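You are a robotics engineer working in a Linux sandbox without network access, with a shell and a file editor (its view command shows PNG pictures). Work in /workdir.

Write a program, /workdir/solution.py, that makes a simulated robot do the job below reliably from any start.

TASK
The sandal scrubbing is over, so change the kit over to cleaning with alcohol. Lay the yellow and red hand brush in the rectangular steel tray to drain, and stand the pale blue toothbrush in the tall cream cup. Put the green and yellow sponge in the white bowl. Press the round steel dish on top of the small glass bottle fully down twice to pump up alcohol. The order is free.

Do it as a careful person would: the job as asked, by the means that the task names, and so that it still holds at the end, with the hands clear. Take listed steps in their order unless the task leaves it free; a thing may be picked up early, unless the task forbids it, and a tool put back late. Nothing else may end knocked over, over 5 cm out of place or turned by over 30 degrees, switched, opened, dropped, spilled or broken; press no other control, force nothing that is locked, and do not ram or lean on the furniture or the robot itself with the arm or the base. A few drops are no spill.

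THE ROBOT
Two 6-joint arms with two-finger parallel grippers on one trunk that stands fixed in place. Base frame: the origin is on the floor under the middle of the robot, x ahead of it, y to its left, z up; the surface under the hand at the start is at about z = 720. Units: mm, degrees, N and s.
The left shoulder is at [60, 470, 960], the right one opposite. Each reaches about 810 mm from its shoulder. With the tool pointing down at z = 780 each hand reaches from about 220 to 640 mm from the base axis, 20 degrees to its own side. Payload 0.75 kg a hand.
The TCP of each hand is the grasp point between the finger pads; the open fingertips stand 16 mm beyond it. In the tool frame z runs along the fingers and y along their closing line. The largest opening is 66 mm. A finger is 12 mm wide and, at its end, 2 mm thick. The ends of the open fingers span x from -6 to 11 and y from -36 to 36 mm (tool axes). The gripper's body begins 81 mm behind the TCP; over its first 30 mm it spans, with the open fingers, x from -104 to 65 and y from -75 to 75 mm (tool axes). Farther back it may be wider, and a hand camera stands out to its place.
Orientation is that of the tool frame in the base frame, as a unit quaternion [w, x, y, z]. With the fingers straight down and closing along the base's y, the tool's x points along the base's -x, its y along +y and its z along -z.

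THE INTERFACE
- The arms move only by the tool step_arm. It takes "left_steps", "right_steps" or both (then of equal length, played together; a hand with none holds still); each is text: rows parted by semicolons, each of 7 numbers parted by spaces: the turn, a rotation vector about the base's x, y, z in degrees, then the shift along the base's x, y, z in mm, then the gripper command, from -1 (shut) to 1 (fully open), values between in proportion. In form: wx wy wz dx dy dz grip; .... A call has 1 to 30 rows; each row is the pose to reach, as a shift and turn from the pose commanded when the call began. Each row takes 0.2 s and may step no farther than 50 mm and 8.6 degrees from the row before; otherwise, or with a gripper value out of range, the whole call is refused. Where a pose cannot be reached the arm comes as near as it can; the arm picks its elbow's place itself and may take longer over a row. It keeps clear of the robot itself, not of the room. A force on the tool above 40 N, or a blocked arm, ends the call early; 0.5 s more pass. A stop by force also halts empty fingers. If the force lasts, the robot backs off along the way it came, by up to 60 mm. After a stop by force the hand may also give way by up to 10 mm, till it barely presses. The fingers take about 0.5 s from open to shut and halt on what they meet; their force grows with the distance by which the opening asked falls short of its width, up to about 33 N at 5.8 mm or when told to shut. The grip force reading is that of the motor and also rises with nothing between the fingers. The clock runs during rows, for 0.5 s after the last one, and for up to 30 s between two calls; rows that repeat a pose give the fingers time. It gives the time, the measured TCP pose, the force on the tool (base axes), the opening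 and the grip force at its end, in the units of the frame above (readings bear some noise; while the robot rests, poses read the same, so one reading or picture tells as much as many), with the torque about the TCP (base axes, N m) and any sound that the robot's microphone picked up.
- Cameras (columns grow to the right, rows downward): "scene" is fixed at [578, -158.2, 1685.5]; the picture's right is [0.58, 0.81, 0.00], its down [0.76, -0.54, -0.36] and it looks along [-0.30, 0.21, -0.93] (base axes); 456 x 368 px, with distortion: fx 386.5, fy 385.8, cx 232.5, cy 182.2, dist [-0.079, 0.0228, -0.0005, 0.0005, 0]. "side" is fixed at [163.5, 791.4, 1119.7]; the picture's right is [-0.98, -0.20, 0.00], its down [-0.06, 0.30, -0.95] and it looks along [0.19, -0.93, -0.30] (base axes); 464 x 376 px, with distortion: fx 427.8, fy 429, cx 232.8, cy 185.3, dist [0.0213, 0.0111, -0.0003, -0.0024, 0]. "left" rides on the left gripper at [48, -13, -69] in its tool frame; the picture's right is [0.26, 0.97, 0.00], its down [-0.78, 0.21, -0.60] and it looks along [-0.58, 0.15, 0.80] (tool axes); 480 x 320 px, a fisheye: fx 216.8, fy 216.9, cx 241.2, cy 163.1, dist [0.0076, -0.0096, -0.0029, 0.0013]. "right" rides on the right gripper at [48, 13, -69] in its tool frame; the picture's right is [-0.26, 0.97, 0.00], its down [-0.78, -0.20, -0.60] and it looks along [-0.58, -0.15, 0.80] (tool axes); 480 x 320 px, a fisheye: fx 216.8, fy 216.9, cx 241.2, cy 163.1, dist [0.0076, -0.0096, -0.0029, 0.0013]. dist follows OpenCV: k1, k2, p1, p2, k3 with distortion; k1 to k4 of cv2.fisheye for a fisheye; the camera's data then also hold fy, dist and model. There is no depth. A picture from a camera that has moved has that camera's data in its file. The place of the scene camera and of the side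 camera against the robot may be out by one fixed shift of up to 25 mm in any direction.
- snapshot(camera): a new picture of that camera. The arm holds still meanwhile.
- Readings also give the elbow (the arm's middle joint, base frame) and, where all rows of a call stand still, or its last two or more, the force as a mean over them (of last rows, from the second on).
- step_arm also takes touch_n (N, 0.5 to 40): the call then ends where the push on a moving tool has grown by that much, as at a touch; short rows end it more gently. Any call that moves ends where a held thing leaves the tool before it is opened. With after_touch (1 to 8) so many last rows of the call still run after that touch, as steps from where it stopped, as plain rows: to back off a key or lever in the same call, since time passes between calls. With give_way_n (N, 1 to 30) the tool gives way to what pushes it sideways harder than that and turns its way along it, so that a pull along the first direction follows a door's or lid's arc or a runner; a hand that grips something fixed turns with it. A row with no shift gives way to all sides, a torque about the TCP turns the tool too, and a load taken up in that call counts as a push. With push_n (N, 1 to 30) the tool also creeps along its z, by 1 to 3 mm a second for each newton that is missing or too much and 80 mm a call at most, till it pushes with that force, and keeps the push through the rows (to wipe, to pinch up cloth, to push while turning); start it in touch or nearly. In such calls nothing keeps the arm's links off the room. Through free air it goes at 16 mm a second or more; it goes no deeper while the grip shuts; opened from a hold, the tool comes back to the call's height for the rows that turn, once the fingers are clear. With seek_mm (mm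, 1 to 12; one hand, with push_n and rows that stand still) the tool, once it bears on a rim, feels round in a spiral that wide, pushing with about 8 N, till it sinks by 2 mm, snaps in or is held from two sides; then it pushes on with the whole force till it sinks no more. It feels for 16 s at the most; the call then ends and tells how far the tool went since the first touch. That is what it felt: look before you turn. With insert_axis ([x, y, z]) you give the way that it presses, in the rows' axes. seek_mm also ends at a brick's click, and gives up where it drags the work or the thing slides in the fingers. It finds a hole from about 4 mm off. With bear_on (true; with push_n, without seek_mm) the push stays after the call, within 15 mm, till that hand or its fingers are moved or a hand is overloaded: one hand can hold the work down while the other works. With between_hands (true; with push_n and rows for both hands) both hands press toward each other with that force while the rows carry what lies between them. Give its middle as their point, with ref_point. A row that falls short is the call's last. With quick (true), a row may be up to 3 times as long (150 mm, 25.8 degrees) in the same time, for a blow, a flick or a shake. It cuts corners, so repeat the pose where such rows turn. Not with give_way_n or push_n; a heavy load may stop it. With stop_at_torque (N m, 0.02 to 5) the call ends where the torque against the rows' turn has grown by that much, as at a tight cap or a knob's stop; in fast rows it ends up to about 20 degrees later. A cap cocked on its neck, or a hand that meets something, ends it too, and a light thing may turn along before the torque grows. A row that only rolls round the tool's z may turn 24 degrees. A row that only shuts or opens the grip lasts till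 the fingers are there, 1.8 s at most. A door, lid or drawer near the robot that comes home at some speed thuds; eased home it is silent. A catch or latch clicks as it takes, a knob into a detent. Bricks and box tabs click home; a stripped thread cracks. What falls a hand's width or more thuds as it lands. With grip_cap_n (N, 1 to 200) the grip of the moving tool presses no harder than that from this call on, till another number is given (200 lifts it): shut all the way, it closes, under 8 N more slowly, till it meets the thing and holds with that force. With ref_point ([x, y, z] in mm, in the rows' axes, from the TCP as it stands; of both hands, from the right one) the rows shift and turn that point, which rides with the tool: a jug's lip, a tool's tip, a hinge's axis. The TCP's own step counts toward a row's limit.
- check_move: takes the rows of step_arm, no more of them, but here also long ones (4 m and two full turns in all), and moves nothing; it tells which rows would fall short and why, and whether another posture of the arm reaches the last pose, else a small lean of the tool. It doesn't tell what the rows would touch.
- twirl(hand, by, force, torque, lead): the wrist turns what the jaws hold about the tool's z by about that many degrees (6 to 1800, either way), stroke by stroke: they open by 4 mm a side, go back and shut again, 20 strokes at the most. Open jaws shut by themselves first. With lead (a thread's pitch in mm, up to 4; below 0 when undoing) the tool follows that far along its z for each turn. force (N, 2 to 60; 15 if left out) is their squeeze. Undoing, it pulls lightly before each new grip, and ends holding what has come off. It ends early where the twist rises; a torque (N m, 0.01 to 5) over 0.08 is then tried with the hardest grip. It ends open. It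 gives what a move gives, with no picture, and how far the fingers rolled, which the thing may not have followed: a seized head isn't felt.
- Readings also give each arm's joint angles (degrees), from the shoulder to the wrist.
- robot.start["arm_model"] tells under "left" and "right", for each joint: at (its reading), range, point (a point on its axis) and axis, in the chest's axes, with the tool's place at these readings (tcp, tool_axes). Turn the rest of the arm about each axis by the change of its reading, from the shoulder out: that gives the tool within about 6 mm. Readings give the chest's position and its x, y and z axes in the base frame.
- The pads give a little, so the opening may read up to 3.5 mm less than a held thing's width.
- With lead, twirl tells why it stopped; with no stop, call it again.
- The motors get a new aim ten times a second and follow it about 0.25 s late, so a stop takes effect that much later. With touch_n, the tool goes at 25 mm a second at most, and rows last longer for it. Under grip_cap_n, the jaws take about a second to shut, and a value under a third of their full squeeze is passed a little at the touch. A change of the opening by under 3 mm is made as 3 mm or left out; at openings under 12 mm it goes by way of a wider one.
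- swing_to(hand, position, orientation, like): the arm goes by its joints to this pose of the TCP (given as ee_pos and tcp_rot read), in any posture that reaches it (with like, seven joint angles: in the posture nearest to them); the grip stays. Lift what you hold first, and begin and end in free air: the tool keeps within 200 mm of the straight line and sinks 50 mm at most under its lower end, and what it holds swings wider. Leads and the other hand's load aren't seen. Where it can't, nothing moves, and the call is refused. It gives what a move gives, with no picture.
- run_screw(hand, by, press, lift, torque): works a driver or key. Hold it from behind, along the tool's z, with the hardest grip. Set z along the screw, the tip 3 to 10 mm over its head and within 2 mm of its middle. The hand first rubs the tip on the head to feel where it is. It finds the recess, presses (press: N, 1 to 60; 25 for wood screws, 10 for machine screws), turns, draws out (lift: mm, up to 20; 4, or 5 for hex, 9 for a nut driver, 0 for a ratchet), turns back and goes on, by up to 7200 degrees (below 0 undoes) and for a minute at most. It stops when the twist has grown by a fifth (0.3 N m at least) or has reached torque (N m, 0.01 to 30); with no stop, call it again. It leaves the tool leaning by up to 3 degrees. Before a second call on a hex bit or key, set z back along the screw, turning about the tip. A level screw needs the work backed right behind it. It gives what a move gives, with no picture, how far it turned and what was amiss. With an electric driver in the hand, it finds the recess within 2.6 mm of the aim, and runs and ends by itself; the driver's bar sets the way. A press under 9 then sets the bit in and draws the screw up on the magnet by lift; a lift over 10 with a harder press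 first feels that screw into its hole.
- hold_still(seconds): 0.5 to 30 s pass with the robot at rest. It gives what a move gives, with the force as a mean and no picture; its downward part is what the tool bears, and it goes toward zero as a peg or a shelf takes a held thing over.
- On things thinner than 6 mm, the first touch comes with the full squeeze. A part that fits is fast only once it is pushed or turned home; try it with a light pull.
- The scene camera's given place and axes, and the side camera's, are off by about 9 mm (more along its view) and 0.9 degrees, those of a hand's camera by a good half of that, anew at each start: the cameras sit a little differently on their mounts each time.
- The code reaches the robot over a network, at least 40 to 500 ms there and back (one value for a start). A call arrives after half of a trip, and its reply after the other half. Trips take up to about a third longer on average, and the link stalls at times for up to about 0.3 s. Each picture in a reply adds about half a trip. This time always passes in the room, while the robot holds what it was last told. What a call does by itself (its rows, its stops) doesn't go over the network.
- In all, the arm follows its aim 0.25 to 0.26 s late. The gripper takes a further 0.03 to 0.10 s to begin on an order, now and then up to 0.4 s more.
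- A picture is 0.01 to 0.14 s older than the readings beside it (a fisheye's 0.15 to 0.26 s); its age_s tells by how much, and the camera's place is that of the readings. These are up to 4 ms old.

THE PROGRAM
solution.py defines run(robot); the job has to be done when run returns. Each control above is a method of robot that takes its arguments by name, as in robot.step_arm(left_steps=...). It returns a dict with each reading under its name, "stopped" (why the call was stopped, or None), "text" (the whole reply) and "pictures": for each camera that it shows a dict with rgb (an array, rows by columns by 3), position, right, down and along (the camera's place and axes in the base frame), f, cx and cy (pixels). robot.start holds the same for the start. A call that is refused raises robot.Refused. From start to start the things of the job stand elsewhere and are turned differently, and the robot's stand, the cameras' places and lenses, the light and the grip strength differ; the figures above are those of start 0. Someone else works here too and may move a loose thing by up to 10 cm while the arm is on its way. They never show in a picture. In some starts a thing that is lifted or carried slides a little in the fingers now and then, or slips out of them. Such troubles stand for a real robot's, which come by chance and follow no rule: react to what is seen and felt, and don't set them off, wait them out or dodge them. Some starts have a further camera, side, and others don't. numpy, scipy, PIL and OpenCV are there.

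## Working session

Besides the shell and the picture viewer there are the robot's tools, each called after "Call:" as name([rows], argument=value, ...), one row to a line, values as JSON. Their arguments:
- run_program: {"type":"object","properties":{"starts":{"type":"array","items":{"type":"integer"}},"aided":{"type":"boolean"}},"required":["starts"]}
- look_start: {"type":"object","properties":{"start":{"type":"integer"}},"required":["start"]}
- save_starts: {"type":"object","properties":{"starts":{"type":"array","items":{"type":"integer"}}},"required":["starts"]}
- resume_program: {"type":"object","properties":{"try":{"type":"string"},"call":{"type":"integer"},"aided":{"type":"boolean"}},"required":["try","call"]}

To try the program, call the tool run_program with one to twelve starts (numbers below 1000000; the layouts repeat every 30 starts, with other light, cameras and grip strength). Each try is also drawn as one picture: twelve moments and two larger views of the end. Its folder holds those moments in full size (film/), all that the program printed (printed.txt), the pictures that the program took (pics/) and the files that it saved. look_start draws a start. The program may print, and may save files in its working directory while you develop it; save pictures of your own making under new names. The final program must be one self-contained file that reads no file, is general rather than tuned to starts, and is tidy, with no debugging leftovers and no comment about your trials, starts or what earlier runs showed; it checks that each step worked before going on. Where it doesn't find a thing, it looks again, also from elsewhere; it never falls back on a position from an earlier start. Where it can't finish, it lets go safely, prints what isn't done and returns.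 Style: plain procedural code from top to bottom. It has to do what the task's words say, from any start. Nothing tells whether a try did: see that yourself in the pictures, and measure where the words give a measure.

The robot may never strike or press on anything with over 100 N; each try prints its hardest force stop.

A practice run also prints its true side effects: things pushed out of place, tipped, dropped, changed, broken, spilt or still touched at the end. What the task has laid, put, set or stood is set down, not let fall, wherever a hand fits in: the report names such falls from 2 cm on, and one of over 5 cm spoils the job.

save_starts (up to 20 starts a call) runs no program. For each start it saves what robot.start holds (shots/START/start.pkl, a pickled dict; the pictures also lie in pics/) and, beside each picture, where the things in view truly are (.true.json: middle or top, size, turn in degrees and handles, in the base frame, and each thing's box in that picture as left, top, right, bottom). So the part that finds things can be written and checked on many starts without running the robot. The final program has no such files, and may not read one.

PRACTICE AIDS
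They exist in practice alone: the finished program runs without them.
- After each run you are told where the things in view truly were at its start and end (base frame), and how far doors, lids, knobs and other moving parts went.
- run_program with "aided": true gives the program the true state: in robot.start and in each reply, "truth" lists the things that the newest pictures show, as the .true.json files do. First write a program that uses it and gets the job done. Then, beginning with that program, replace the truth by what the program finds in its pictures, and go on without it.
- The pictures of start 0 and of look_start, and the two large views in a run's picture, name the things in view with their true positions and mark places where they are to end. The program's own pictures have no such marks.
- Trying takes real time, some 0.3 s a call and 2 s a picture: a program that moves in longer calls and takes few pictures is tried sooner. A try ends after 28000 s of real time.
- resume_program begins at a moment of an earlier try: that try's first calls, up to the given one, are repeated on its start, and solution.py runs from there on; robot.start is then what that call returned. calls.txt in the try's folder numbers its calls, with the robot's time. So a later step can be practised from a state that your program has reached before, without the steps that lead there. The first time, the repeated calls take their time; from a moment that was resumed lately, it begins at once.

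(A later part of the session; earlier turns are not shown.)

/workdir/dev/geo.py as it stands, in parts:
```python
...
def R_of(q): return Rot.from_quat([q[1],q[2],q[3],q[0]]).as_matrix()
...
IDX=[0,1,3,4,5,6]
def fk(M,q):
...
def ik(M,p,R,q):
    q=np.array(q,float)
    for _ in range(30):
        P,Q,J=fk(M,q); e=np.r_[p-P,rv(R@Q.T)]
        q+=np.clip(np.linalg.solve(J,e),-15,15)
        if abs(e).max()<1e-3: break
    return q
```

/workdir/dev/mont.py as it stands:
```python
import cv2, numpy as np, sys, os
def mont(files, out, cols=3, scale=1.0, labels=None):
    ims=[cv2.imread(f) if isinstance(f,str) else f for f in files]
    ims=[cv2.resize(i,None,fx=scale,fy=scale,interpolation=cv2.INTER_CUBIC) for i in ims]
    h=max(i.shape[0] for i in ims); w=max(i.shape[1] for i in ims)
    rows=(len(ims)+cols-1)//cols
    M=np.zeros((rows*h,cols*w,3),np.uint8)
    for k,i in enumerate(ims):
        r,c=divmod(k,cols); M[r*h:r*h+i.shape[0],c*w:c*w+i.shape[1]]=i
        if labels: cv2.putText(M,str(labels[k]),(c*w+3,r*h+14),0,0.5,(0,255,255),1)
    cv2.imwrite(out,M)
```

View /workdir/view/a.png

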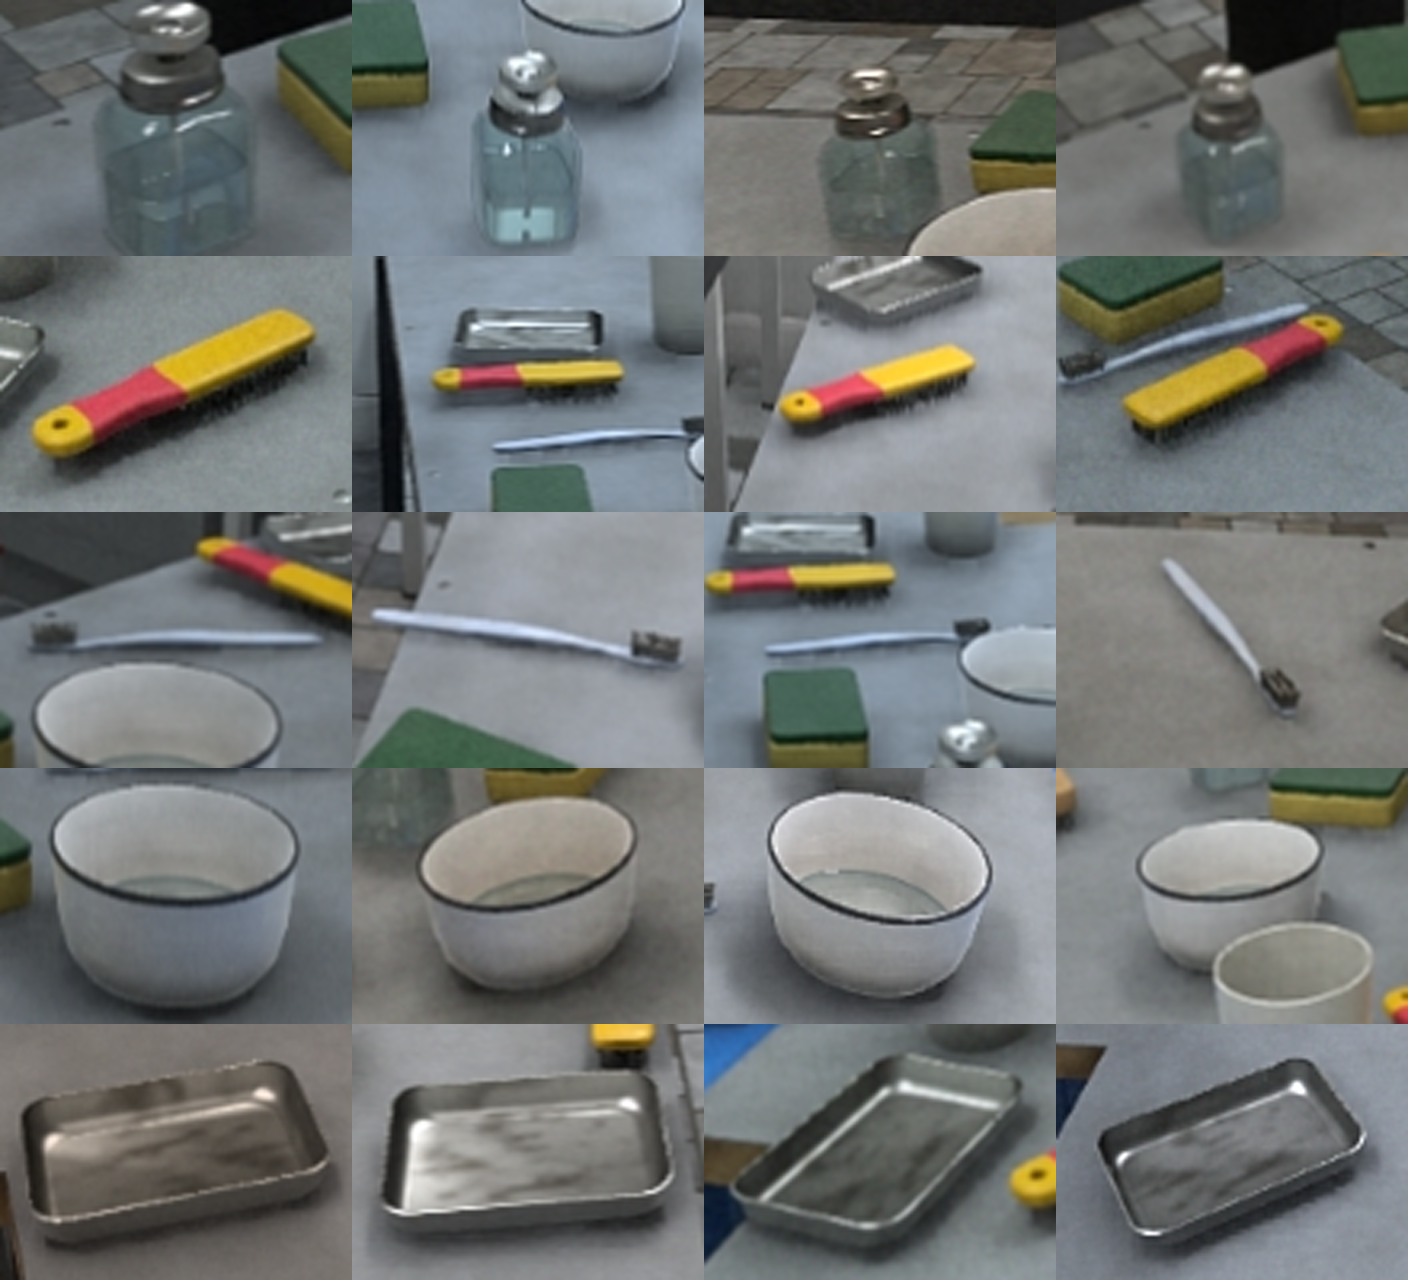

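```bash
cd /workdir; python3 - <<'E'
import sys; sys.path.insert(0,'dev')
from geo import *
import pickle,glob
L=pickle.load(open('runs/002_start0/log.pkl','rb'))
S=L[0][1]
for h in ['left']:
    M=S['arm_model'][h]; prev=S
    pc=np.array(S[h+'_ee_pos']); Rc=R_of(S[h+'_tcp_rot']); n=0
    for tag,r in L[1:]:
        if tag[0]=='move':
            if tag[1]==h:
                pc=pc+tag[2]-np.array(prev[h+'_ee_pos']); Rc=tag[3]@R_of(prev[h+'_tcp_rot']).T@Rc
                q=np.array(r[h+'_joint angles'])[IDX]; q0=np.array(prev[h+'_joint angles'])[IDX]
                P,Q,J=fk(M,q); qc=ik(M,pc,Rc,q)
                tau=J[:3].T@np.array(r[h+'_ft_force'])*180/np.pi/1000+J[3:].T@np.array(r[h+'_moment'])
                n+=1
                if n<36: print('q-qc',(q-qc).round(2),'tau',tau.round(2))
            prev=r
E
head -12 runs/002_start0/calls.txt | cut -c1-200
```

```text
q-qc [ 0.22  0.52 -1.19  0.29  0.72  0.07] tau [ 0.33 -0.51 -4.54  0.2  -2.95  0.01]
q-qc [-0.31 -1.3   1.05  0.43 -0.15 -0.23] tau [0.3  1.74 5.72 0.23 3.09 0.05]
q-qc [-0.2  -1.09  0.87  0.23  0.01 -0.24] tau [-0.4   1.22  5.73 -0.05  3.37  0.01]
q-qc [-0.24 -0.56  0.16  0.84  0.67 -0.17] tau [0.17 0.89 4.94 0.15 3.22 0.05]
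q-qc [-0.31 -0.08 -0.4   0.93  0.56 -0.37] tau [-0.46 -1.33 -2.09 -0.04 -0.66  0.08]
q-qc [-0.51  0.79 -1.25  1.24  1.68 -0.73] tau [ 0.24 -0.4  -1.55  0.2  -1.01  0.05]
q-qc [-0.78  1.23 -1.5   1.44  1.81 -1.28] tau [-0.52 -0.73 -2.82 -0.13 -1.66  0.04]
q-qc [-0.24  2.01 -2.14  0.76  2.93 -0.41] tau [ 0.61  0.96 -0.34  0.18 -0.94  0.01]
q-qc [-0.39  2.43 -2.19  1.15  2.87 -0.73] tau [ 0.19 -0.13 -4.19  0.19 -2.79 -0.01]
q-qc [ 0.55 -0.6   0.56 -1.02 -0.13  0.12] tau [ 0.2   1.4   4.07 -0.06  2.1  -0.03]
q-qc [ 0.45  0.33 -0.31 -0.82  0.66  0.02] tau [ 0.13 -1.28 -4.37 -0.1  -2.41 -0.05]
q-qc [ 0.59  1.53 -0.96 -1.32  1.17  0.71] tau [ 0.13 -1.1  -5.43  0.08 -3.55  0.02]
q-qc [ 0.71  1.94 -1.15 -1.42  1.29  0.79] tau [ 0.73 -0.45 -5.31  0.24 -3.68  0.02]
q-qc [-0.06 -0.85  0.78  0.25 -0.39  0.52] tau [ 0.95  1.36  5.8  -0.22  3.66 -0.01]
q-qc [-0.16 -0.64 -0.44  0.31  0.36  0.17] tau [-0.26 -2.43 -2.33  0.34 -0.29  0.01]
q-qc [-0.23  1.32 -0.43  0.55  0.35 -0.6 ] tau [ 0.44 -0.02 -5.21 -0.34 -3.24  0.03]
q-qc [-0.16  1.2  -0.13  0.24  0.03 -0.27] tau [ 0.23  0.07 -4.84 -0.37 -2.99  0.05]
q-qc [-0.04 -0.98  1.38 -0.46 -0.84 -0.17] tau [-0.14  2.3   6.45 -0.12  4.35 -0.03]
q-qc [ 0.05 -0.66  0.77 -0.44 -0.45  0.09] tau [ 0.19  2.53  6.89 -0.05  4.68 -0.02]
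q-qc [ 0.15 -0.91  0.42 -0.33 -0.09  0.42] tau [ 0.57 -3.45 -2.92  0.14 -0.64 -0.  ]
q-qc [ 0.28 -1.04  0.8  -0.32 -0.56  0.37] tau [ 0.6  -2.1  -0.91  0.25  0.22  0.02]
q-qc [ 0.76  0.73 -0.78  0.04  0.48  0.23] tau [ 0.01 -0.28 -5.   -0.11 -2.75 -0.03]
q-qc [ 0.48  0.54 -0.63  0.03  0.63  0.4 ] tau [ 0.42 -0.24 -5.09  0.19 -3.05 -0.04]
q-qc [ 0.16 -1.31  1.66  0.07 -0.63  0.22] tau [ 0.46  1.85  6.11  0.08  3.58 -0.  ]
q-qc [-0.03 -1.23  1.49  0.17 -0.95 -0.17] tau [0.38 2.25 6.57 0.15 3.75 0.01]
q-qc [ 0.03 -1.    1.38  0.17 -0.67 -0.11] tau [-0.2   2.2   6.7  -0.16  3.93 -0.03]
q-qc [ 0.08 -1.07  1.46  0.17 -0.58 -0.06] tau [-0.05  1.78  6.21 -0.07  3.7   0.01]
q-qc [ 0.19 -1.11  1.34  0.17 -0.62  0.05] tau [ 0.25  1.81  6.18  0.02  3.68 -0.03]
q-qc [ 0.08 -0.67  0.66  0.17 -0.28 -0.06] tau [ 0.17 -1.56 -0.97  0.01  0.06  0.  ]
q-qc [-0.03 -0.33  0.29  0.17 -0.35 -0.17] tau [-0.   -2.12 -3.39  0.01 -1.41  0.  ]
q-qc [-0.25  0.24  0.46  0.16 -0.39 -0.29] tau [ 0.08 -1.64 -4.83 -0.01 -2.71 -0.02]
q-qc [-0.04  0.41  0.27  0.17 -0.37 -0.08] tau [ 0.52 -1.28 -4.12  0.22 -2.4   0.04]
q-qc [ 0.08  0.58  0.28  0.17 -0.35  0.04] tau [ 0.23 -1.33 -4.92  0.07 -3.07 -0.  ]
q-qc [-0.14  0.41  0.57  0.17 -0.47 -0.18] tau [ 0.07  0.07 -2.11 -0.06 -1.69 -0.06]
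q-qc [-0.25  0.24  0.86  0.16 -0.59 -0.19] tau [-0.27  0.88 -0.37 -0.17 -0.66 -0.03]
1 2.0 s step_arm
2 2.1 s snapshot
3 4.0 s step_arm
4 4.1 s snapshot
5 6.0 s step_arm
6 6.8 s step_arm
7 6.9 s snapshot
8 8.8 s step_arm
9 9.6 s step_arm
10 9.8 s snapshot
11 11.8 s step_arm
12 12.7 s step_arm
```

```bash
cd /workdir; python3 - <<'E'
import sys; sys.path.insert(0,'dev')
from geo import *
import pickle,glob
L=pickle.load(open('runs/002_start0/log.pkl','rb'))
S=L[0][1]
for h in ['left']:
    M=S['arm_model'][h]; prev=S
    pc=np.array(S[h+'_ee_pos'])+[0,0,0]; Rc=np.diag([-1.,1,-1]); n=0
    for tag,r in L[1:]:
        if tag[0]=='move':
            if tag[1]==h:
                pc=pc+tag[2]-np.array(prev[h+'_ee_pos']); Rc=tag[3]@R_of(prev[h+'_tcp_rot']).T@Rc
                q=np.array(r[h+'_joint angles'])[IDX]; q0=np.array(prev[h+'_joint angles'])[IDX]
                P,Q,J=fk(M,q); qc=ik(M,pc,Rc,q)
                tau=J[:3].T@np.array(r[h+'_ft_force'])*180/np.pi/1000+J[3:].T@np.array(r[h+'_moment'])
                n+=1
                if n<40: print('dq',(q-q0).round(1),'q-qc',(q-qc).round(2),'p-pc',P-pc,r[h+'_ft_force'],r[h+'_moment'])
            prev=r
E
```

```text
dq [-25.5 -32.1  36.5   0.4  -5.1 -25.6] q-qc [ 0.56  0.93 -1.54 -0.15  1.26  0.5 ] p-pc [ 2.61 -2.81  3.82] [12.0, -5.0, 2.8] [-0.03, -0.37, 0.01]
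dq [ 21.7  34.1 -29.5  -0.1  -5.   22. ] q-qc [-0.23 -0.84  0.37  0.26  0.79 -0.1 ] p-pc [-2.94  3.4   4.43] [-13.6, 9.7, -4.3] [-0.21, -0.15, 0.05]
dq [ 0.4  2.  -2.8 -0.4  1.3  0.1] q-qc [-0.12 -0.63  0.17  0.07  0.97 -0.12] p-pc [-2.73  3.1   3.93] [-13.9, 12.2, -3.1] [-0.28, -0.18, 0.01]
dq [ -0.2   0.2  -0.2   0.8   0.1 -44.8] q-qc [ 0.05 -0.31 -0.23  0.19  1.2   0.29] p-pc [-2.97  1.06  3.52] [-12.8, 9.6, -1.6] [-0.04, 0.06, 0.05]
dq [ 0.   0.   0.  -0.5 -0.5 -0.4] q-qc [-0.02  0.17 -0.78  0.28  1.08  0.1 ] p-pc [-0.46 -0.6   2.61] [4.3, -2.3, 3.6] [0.1, 0.3, 0.08]
dq [ -0.3   0.    0.3   0.6   0.4 -45.4] q-qc [-0.18  0.69 -1.09  0.48  1.46 -0.18] p-pc [-0.05 -0.29  0.32] [3.2, -3.4, 0.6] [-0.09, -0.04, 0.05]
dq [ 0.1  0.   0.  -0.6 -0.1  0.2] q-qc [-0.45  1.13 -1.34  0.68  1.6  -0.73] p-pc [ 1.3   0.39 -1.8 ] [7.5, -4.5, 1.6] [-0.01, 0.1, 0.04]
dq [  0.1   0.    0.1   0.7   0.2 -44.8] q-qc [-0.06  1.62 -1.54  0.34  2.1  -0.11] p-pc [-0.51 -0.55 -4.47] [1.6, -3.1, -3.0] [-0.11, -0.3, 0.01]
dq [ 0.   0.   0.1 -0.5 -0.4 -0.1] q-qc [-0.21  2.03 -1.59  0.73  2.04 -0.42] p-pc [-0.26 -0.88 -7.4 ] [11.8, -9.9, 0.5] [0.1, 0.29, -0.01]
dq [  0.1   0.6  -3.2  -0.2   5.1 179.5] q-qc [ 0.38 -0.18 -0.05 -0.65  0.69 -0.12] p-pc [-2.11  0.85  1.67] [-9.8, 7.3, -3.9] [-0.09, -0.31, -0.04]
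dq [-0.1 -0.1  2.4  0.2 -4.4  0.5] q-qc [ 0.27  0.73 -0.91 -0.42  1.48 -0.26] p-pc [-1.11  0.02 -0.97] [10.3, -8.4, 3.1] [0.26, 0.1, -0.05]
dq [ 0.7  0.   0.5 -1.6 -0.6 46.5] q-qc [ 0.26  1.63 -1.11 -0.56  1.38  0.16] p-pc [ 0.22 -0.26 -6.75] [13.2, -10.9, 1.6] [-0.14, -0.06, 0.02]
dq [-0.4 -0.5  0.1  1.2  0.1 -1.1] q-qc [ 0.38  2.05 -1.3  -0.67  1.51  0.24] p-pc [ 0.21 -0.97 -9.  ] [13.3, -12.8, 0.5] [0.07, -0.07, 0.02]
dq [ -6.1  10.7 -16.8  13.1  23.7 -95. ] q-qc [ 0.04 -0.33  0.03  0.06  0.51  0.64] p-pc [-1.8   0.6   2.94] [-18.6, 11.7, -3.9] [-0.21, -0.19, 0.08]
dq [ 0.8  0.4  0.2 -2.  -2.1 -0.9] q-qc [-0.06 -0.12 -1.19  0.11  1.27  0.29] p-pc [ 0.87 -0.35  7.23] [4.0, -2.4, 6.1] [0.04, 0.28, 0.0]
dq [ 11.5 -17.8  31.2 -27.8 -40.9  20.2] q-qc [-0.17  1.71 -1.08  0.62  1.34 -0.66] p-pc [ 0.46  0.12 -8.19] [13.4, -12.2, -0.5] [0.11, 0.22, 0.08]
dq [ 0.1 -2.2  0.4 -0.6 -0.5  0.4] q-qc [-0.11  1.59 -0.78  0.31  1.03 -0.33] p-pc [ 0.57  0.26 -8.49] [12.9, -11.2, 0.0] [0.11, 0.24, 0.1]
dq [ 10.6  21.9 -38.1  16.6  28.    2.5] q-qc [-0.06 -0.39  0.36 -0.4   0.32 -0.21] p-pc [0.15 3.19 1.48] [-12.6, 18.7, -4.9] [-0.1, -0.18, -0.03]
dq [ 0.   2.5 -2.5  0.8  1.6  0. ] q-qc [ 0.03 -0.05 -0.28 -0.39  0.72  0.07] p-pc [0.13 1.77 1.89] [-14.3, 20.2, -5.0] [-0.15, -0.24, -0.02]
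dq [  0.    2.5   8.6   0.1 -11.5  -0.1] q-qc [ 0.13 -0.39 -0.52 -0.28  1.05  0.38] p-pc [-0.54  0.28  6.03] [1.6, -4.3, 6.6] [0.26, 0.08, 0.0]
dq [ 0.   0.3  0.5  0.  -0.6 -0.4] q-qc [ 0.26 -0.51 -0.14 -0.27  0.58  0.34] p-pc [-1.51 -0.34  5.25] [-1.6, 0.2, 4.3] [0.0, 0.02, 0.02]
dq [-19.6 -34.7  55.2   0.  -19.1 -19.9] q-qc [ 0.89  1.14 -1.28 -0.22  1.29  0.52] p-pc [-0.36 -4.68 -0.59] [12.4, -8.9, -2.4] [0.26, 0.19, -0.03]
dq [-0.9 -2.2  1.3  0.  -0.4  0. ] q-qc [ 0.62  0.95 -1.14 -0.23  1.43  0.7 ] p-pc [-0.42 -2.81 -0.12] [12.0, -10.0, -3.2] [0.03, 0.05, -0.04]
dq [ -7.6  26.7 -43.8   0.1  16.3  -7.8] q-qc [ 0.28 -0.87  0.93 -0.25  0.33  0.46] p-pc [-5.31  1.06  2.5 ] [-17.3, 7.9, -2.1] [-0.01, -0.24, 0.0]
dq [ 0.   1.9 -2.7  0.   1.2 -0.4] q-qc [ 0.1  -0.79  0.74 -0.15  0.03  0.06] p-pc [-2.9   1.16  2.92] [-18.5, 8.7, -2.9] [-0.16, -0.3, 0.01]
dq [ 0.   0.4 -0.4  0.   0.4  0. ] q-qc [ 0.15 -0.56  0.63 -0.15  0.31  0.11] p-pc [-3.66  1.04  1.57] [-18.4, 10.1, -2.5] [-0.07, -0.26, -0.03]
dq [ 0.   0.1 -0.2  0.   0.2  0. ] q-qc [ 0.21 -0.63  0.71 -0.15  0.39  0.17] p-pc [-4.45  0.93  1.73] [-17.9, 9.4, -1.9] [-0.11, -0.33, 0.01]
dq [ 0.   0.3 -0.7  0.   0.2  0. ] q-qc [ 0.31 -0.67  0.58 -0.15  0.36  0.28] p-pc [-4.14 -0.27  2.7 ] [-18.1, 8.9, -2.0] [-0.12, -0.33, -0.03]
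dq [ 0.   0.1 -0.1  0.   0.1  0. ] q-qc [ 0.21 -0.23 -0.09 -0.15  0.69  0.17] p-pc [-2.08 -0.3   2.36] [0.2, -0.5, 3.5] [0.12, 0.1, 0.0]
dq [ 0.   0.   0.2  0.  -0.3  0. ] q-qc [ 0.1   0.11 -0.46 -0.15  0.63  0.06] p-pc [-0.07 -0.31  1.36] [7.7, -4.0, 4.0] [0.14, 0.29, 0.0]
dq [ 0.  -0.1  1.3  0.  -0.5  0.1] q-qc [-0.13  0.67 -0.28 -0.15  0.58 -0.06] p-pc [-0.45  1.97 -4.21] [13.4, -7.1, 2.0] [0.18, 0.26, -0.02]
dq [ 0.   0.   0.1  0.  -0.1  0. ] q-qc [ 0.09  0.85 -0.47 -0.15  0.6   0.16] p-pc [-0.61  0.05 -4.71] [11.1, -7.1, 1.3] [0.12, 0.18, 0.04]
dq [-0.1  0.   0.3  0.  -0.1 -0.1] q-qc [ 0.2   1.02 -0.45 -0.15  0.61  0.27] p-pc [-1.33 -0.64 -6.17] [13.8, -7.7, 0.7] [0.07, 0.06, 0.0]
dq [0. 0. 0. 0. 0. 0.] q-qc [-0.01  0.85 -0.17 -0.15  0.5   0.06] p-pc [-1.33  1.36 -6.17] [7.1, -3.7, -1.5] [0.0, -0.1, -0.06]
dq [0.1 0.  0.  0.  0.  0.2] q-qc [-0.13  0.67  0.12 -0.15  0.38  0.04] p-pc [-1.71  2.62 -6.17] [3.3, -1.0, -2.3] [0.05, 0.0, -0.03]
dq [ 0.5  0.  -0.1  0.   0.1  0.3] q-qc [-0.05  0.33  0.61 -0.15  0.25 -0.09] p-pc [-3.47  2.88 -5.68] [-11.0, 6.7, -3.0] [-0.14, -0.29, -0.03]
dq [ 0.   0.  -0.3  0.   0.3  0.1] q-qc [-0.05  0.46  0.49 -0.15  0.23  0.01] p-pc [-2.99  2.63 -6.2 ] [-12.0, 7.0, -4.7] [-0.14, -0.31, -0.03]
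dq [ 0.   0.  -0.1  0.   0.4  0. ] q-qc [-0.05  0.59  0.58 -0.15  0.32  0.01] p-pc [-3.76  3.03 -7.7 ] [-10.2, 5.8, -5.1] [-0.13, -0.3, -0.03]
dq [0. 0. 0. 0. 0. 0.] q-qc [-0.05  0.46  0.39 -0.15  0.63  0.01] p-pc [-3.76  3.03 -5.7 ] [-7.5, 4.6, -3.2] [0.06, 0.08, -0.04]
```

```bash
cd /workdir; python3 - <<'E'
import sys; sys.path.insert(0,'dev')
from geo import *
from mont import *
import pickle,glob
L=pickle.load(open('runs/002_start0/log.pkl','rb'))
ims=[]
for h in ['left','right']:
    P=[r['pictures'][h] for tag,r in L if tag[0]=='snap' and tag[1]==h]
    A=np.max([p['rgb'] for p in (P[:12] if h=='left' else P[:13])],0)
    for im in [A,P[-2]['rgb']]:
        g=(255*(im/255.)**0.55).astype(np.uint8)
        ims.append(g[70:250,110:380,::-1])
mont(ims,'view/a.png',2,3.0)
E
```

```text
(no output)
```

View /workdir/view/a.png

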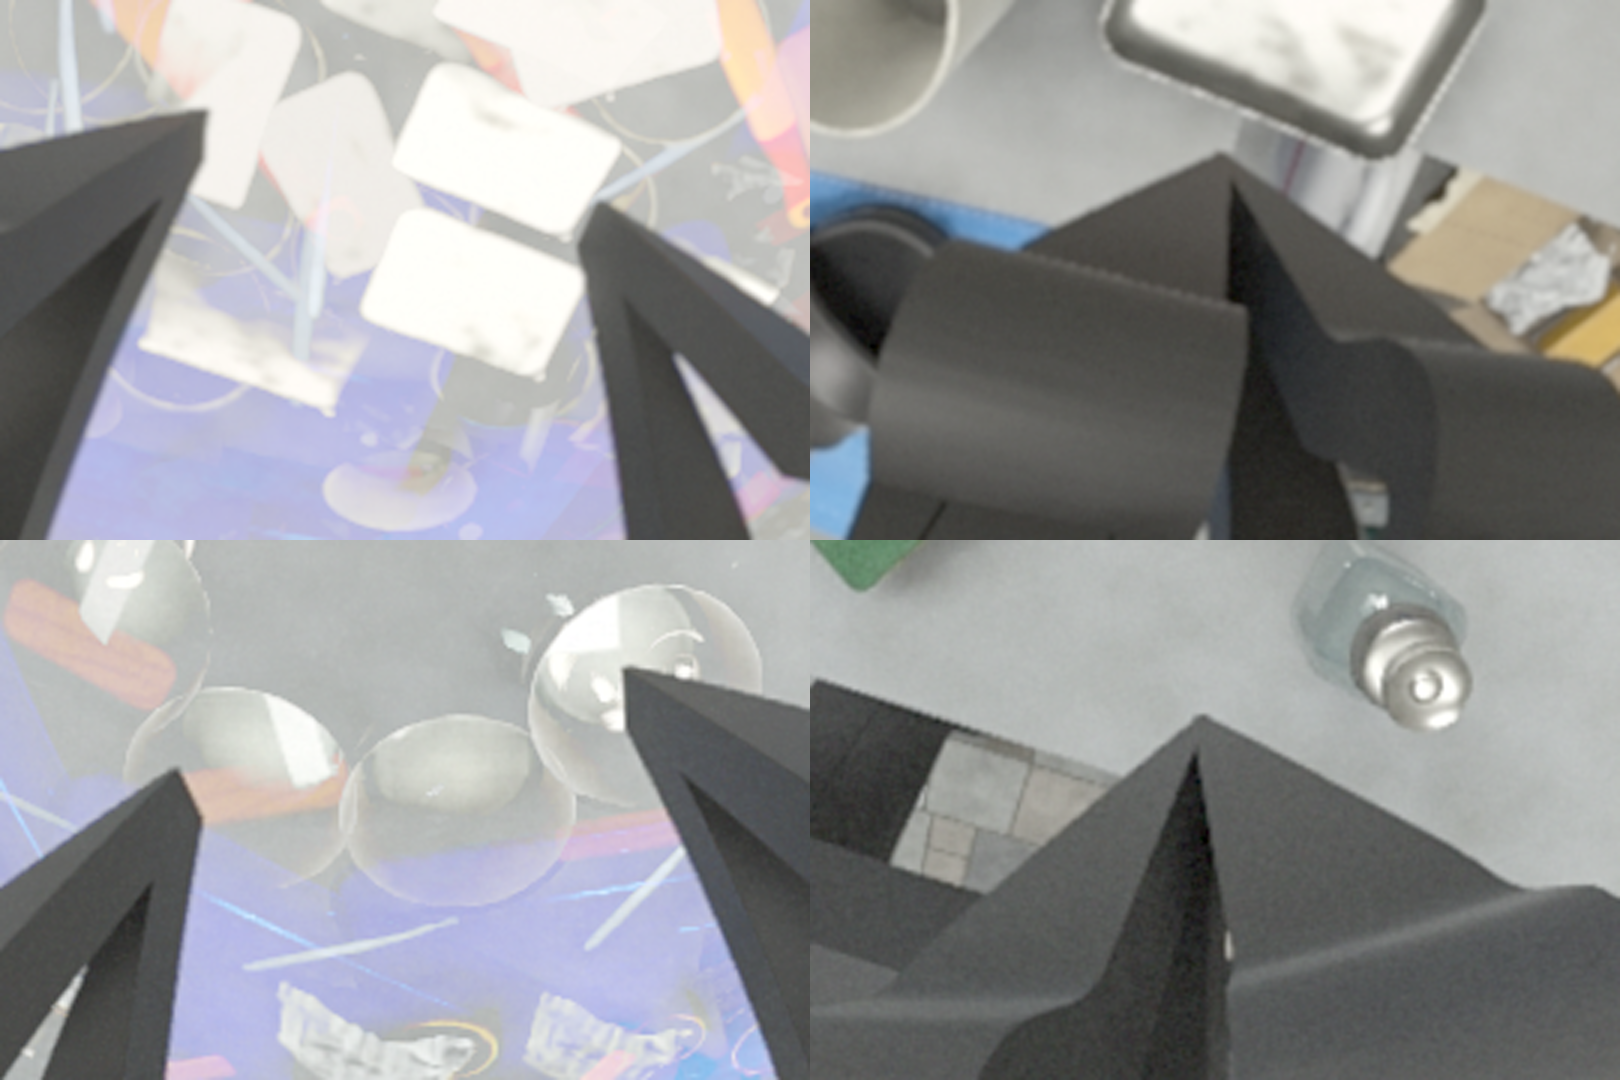

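```bash
cd /workdir; cat > dev/motion.py <<'E'
import numpy as np, pickle, cv2
from scipy.spatial.transform import Rotation
HANDS=("left","right"); SIDE={"left":-1.0,"right":1.0}
SHOULDER={"left":np.array([60.,470,960]),"right":np.array([60.,-470,960])}
L1,L2,L3,BEND=305.9,300.0,200.0,11.31
LIM=np.array([[-175,175],[-104,70],[2,178],[-175,175],[-105,126],[-175,175.]])
R0=np.array([[0,0,1],[0,1,0],[-1,0,0.]]); DOWN=np.diag([-1.,1,-1])
def rot(w): return cv2.Rodrigues(np.radians(np.asarray(w,float)))[0]
def rotvec(R): return np.degrees(Rotation.from_matrix(R).as_rotvec())
def rx(a): return rot([a,0,0])
def ry(a): return rot([0,a,0])
def rz(a): return rot([0,0,a])
def forward(h,q):
    s=SIDE[h]; A=rz(s*q[0]); e=SHOULDER[h]+A@ry(q[1]+BEND)@[0,0,L1]
    B=A@ry(q[1]+q[2]-90); w=e+B[:,0]*L2
    R=B@rx(s*q[3])@ry(q[4])@rx(s*q[5])@R0
    return w+R[:,2]*L3,R
def inverse(h,p,R):
    s=SIDE[h]; w=p-R[:,2]*L3-SHOULDER[h]; d=np.linalg.norm(w)
    if d>L1+L2-1: return None
    head=np.degrees(np.arctan2(w[1],w[0])); el=np.arctan2(w[2],np.hypot(w[0],w[1]))
    a=np.arccos((L1*L1+d*d-L2*L2)/(2*L1*d)); b=np.arccos((L2*L2+d*d-L1*L1)/(2*L2*d))
    q2=90-np.degrees(el+a)-BEND; pitch=np.degrees(b-el)
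    M=(rz(head)@ry(pitch)).T@R@R0.T
    return np.array([s*head,q2,pitch+90-q2,s*np.degrees(np.arctan2(M[1,0],-M[2,0])),np.degrees(np.arccos(np.clip(M[0,0],-1,1))),s*np.degrees(np.arctan2(M[0,1],M[0,2]))])
S={}
def begin(robot):
    S.update(robot=robot,r=robot.start,grip={h:1.0 for h in HANDS},log=[(('start',),robot.start)],truth={})
    note(robot.start)
def note(r):
    for t in r.get('truth',[]): S['truth'][t['name']]=t
def pose(h):
    r=S['r']; q=r[h+'_tcp_rot']
    return np.array(r[h+'_ee_pos'],float),Rotation.from_quat([*q[1:],q[0]]).as_matrix()
def joints(h): return np.array(S['r'][h+'_joint angles'])[[0,1,3,4,5,6]]
def send(h,rows,**k):
    txt=';'.join(' '.join('%.3f'%x for x in row) for row in rows)
    S['r']=S['robot'].step_arm(**{h+'_steps':txt},**k); S['log'].append((('move',h,rows,k),S['r'])); return S['r']
def follow(h,path,**k):
    base=pose(h)
    for i in range(0,len(path),30):
        part=path[i:i+30]
        r=send(h,[[*rotvec(R@base[1].T),*(p-base[0]),S['grip'][h]] for p,R in part],**k); base=part[-1]
    return r
def line(h,p,R,step=35,**k):
    p0,Q=pose(h); w=rotvec(R@Q.T); n=int(max(1,np.ceil(np.linalg.norm(p-p0)/step),np.ceil(np.linalg.norm(w)/7)))
    return follow(h,[(p0+(p-p0)*t,rot(w*t)@Q) for t in np.arange(1,n+1)/n],**k)
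def swing(h,p,R):
    q0=inverse(h,*pose(h)); q1=inverse(h,p,R)
    for n in range(1,80):
        P=[forward(h,q0+(q1-q0)*t) for t in np.arange(n+1)/n]
        if all(np.linalg.norm(a[0]-b[0])<42 and np.linalg.norm(rotvec(a[1]@b[1].T))<8 for a,b in zip(P,P[1:])): break
    return follow(h,P[1:])
def snap(c,tag=None):
    r=S['robot'].snapshot(camera=c); note(r); S['log'].append((('snap',c,tag),r,S['r'])); return r['pictures'][c]
def ok(q,m=6): return q is not None and (q>LIM[:,0]+m).all() and (q<LIM[:,1]-m).all() and q[4]>15 and q[2]>25
def dump(): pickle.dump(S['log'],open('log.pkl','wb'))
E
cat > dev/collect.py <<'E'
def run(robot):
    begin(robot); rng=np.random.default_rng(int(robot.start['left_ee_pos'][0]*10))
    park={h:np.array([300,-SIDE[h]*430,1050.]) for h in HANDS}
    for h in HANDS:
        swing(h,park[h],DOWN); snap(h,'park')
    snap('scene','park')
    T=dict(S['truth'])
    names={'left':['yellow hand brush','steel dish for used swabs','pale blue toothbrush','cream brush cup'],'right':['pale blue toothbrush','sponge','white bowl','steel pump dish']}
    for h in HANDS:
        for y in (280,100):
            p=np.array([350,-SIDE[h]*y,1050.]); swing(h,p,ry(15)@DOWN); snap(h,'survey')
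        for n in names[h]:
            c=np.array(T[n]['centre'])
            for z in (960,860):
                for k in range(200):
                    d=c-SHOULDER[h]; d[2]=0; d/=np.linalg.norm(d)
                    R=rot(np.cross(d,[0,0,1])*rng.uniform(0,5+k*.2))@rz(rng.uniform(-130,130))@DOWN
                    p=np.array([c[0],c[1],z])+rng.normal(0,8,3)*[1,1,0]-R[:,2]*[1,1,0]*(z-c[2])*0.5
                    if ok(inverse(h,p,R)) and ok(inverse(h,p+[0,0,960-z],R)): break
                else: continue
                swing(h,p+[0,0,960-z],R)
                if z<960: line(h,p,R)
                e=[]
                for k in range(2):
                    line(h,p,R); e.append(pose(h)[0]-p)
                print(h,n,z,np.round(e,1).tolist(),np.abs(joints(h)-inverse(h,*pose(h))).max().round(2))
                snap(h,n)
                if z<960: line(h,p+[0,0,960-z],R)
        swing(h,park[h],DOWN)
    dump()
E
cat dev/motion.py dev/collect.py > solution.py; python3 - <<'E'
import sys; sys.path.insert(0,'dev')
from motion import *
L=pickle.load(open('runs/002_start0/log.pkl','rb'))
for tag,r in L[::25]:
    if 'left_ee_pos' in r:
        S['r']=r
        for h in HANDS: print((inverse(h,*pose(h))-joints(h)).round(2), (forward(h,joints(h))[0]-pose(h)[0]).round(1))
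E
```

```text
[ 0.03 -0.09  0.12 -0.02 -0.01  0.15] [ 0.5 -0.2 -0.1]
[-0.02 -0.06  0.11 -0.09  0.01  0.08] [-0.   0.7  0.1]
[ 0.04 -0.08  0.05 -0.02  0.04 -0.04] [ 0.4  0.  -0.4]
[ 0.01 -0.13  0.01 -0.06 -0.08  0.12] [-0.2  0.1 -0.5]
[ 0.05 -0.11  0.11  0.02 -0.03  0.12] [0.6 0.2 0.1]
[ 0.01 -0.08 -0.    0.08  0.02 -0.09] [ 0.3 -0.3 -0.6]
```

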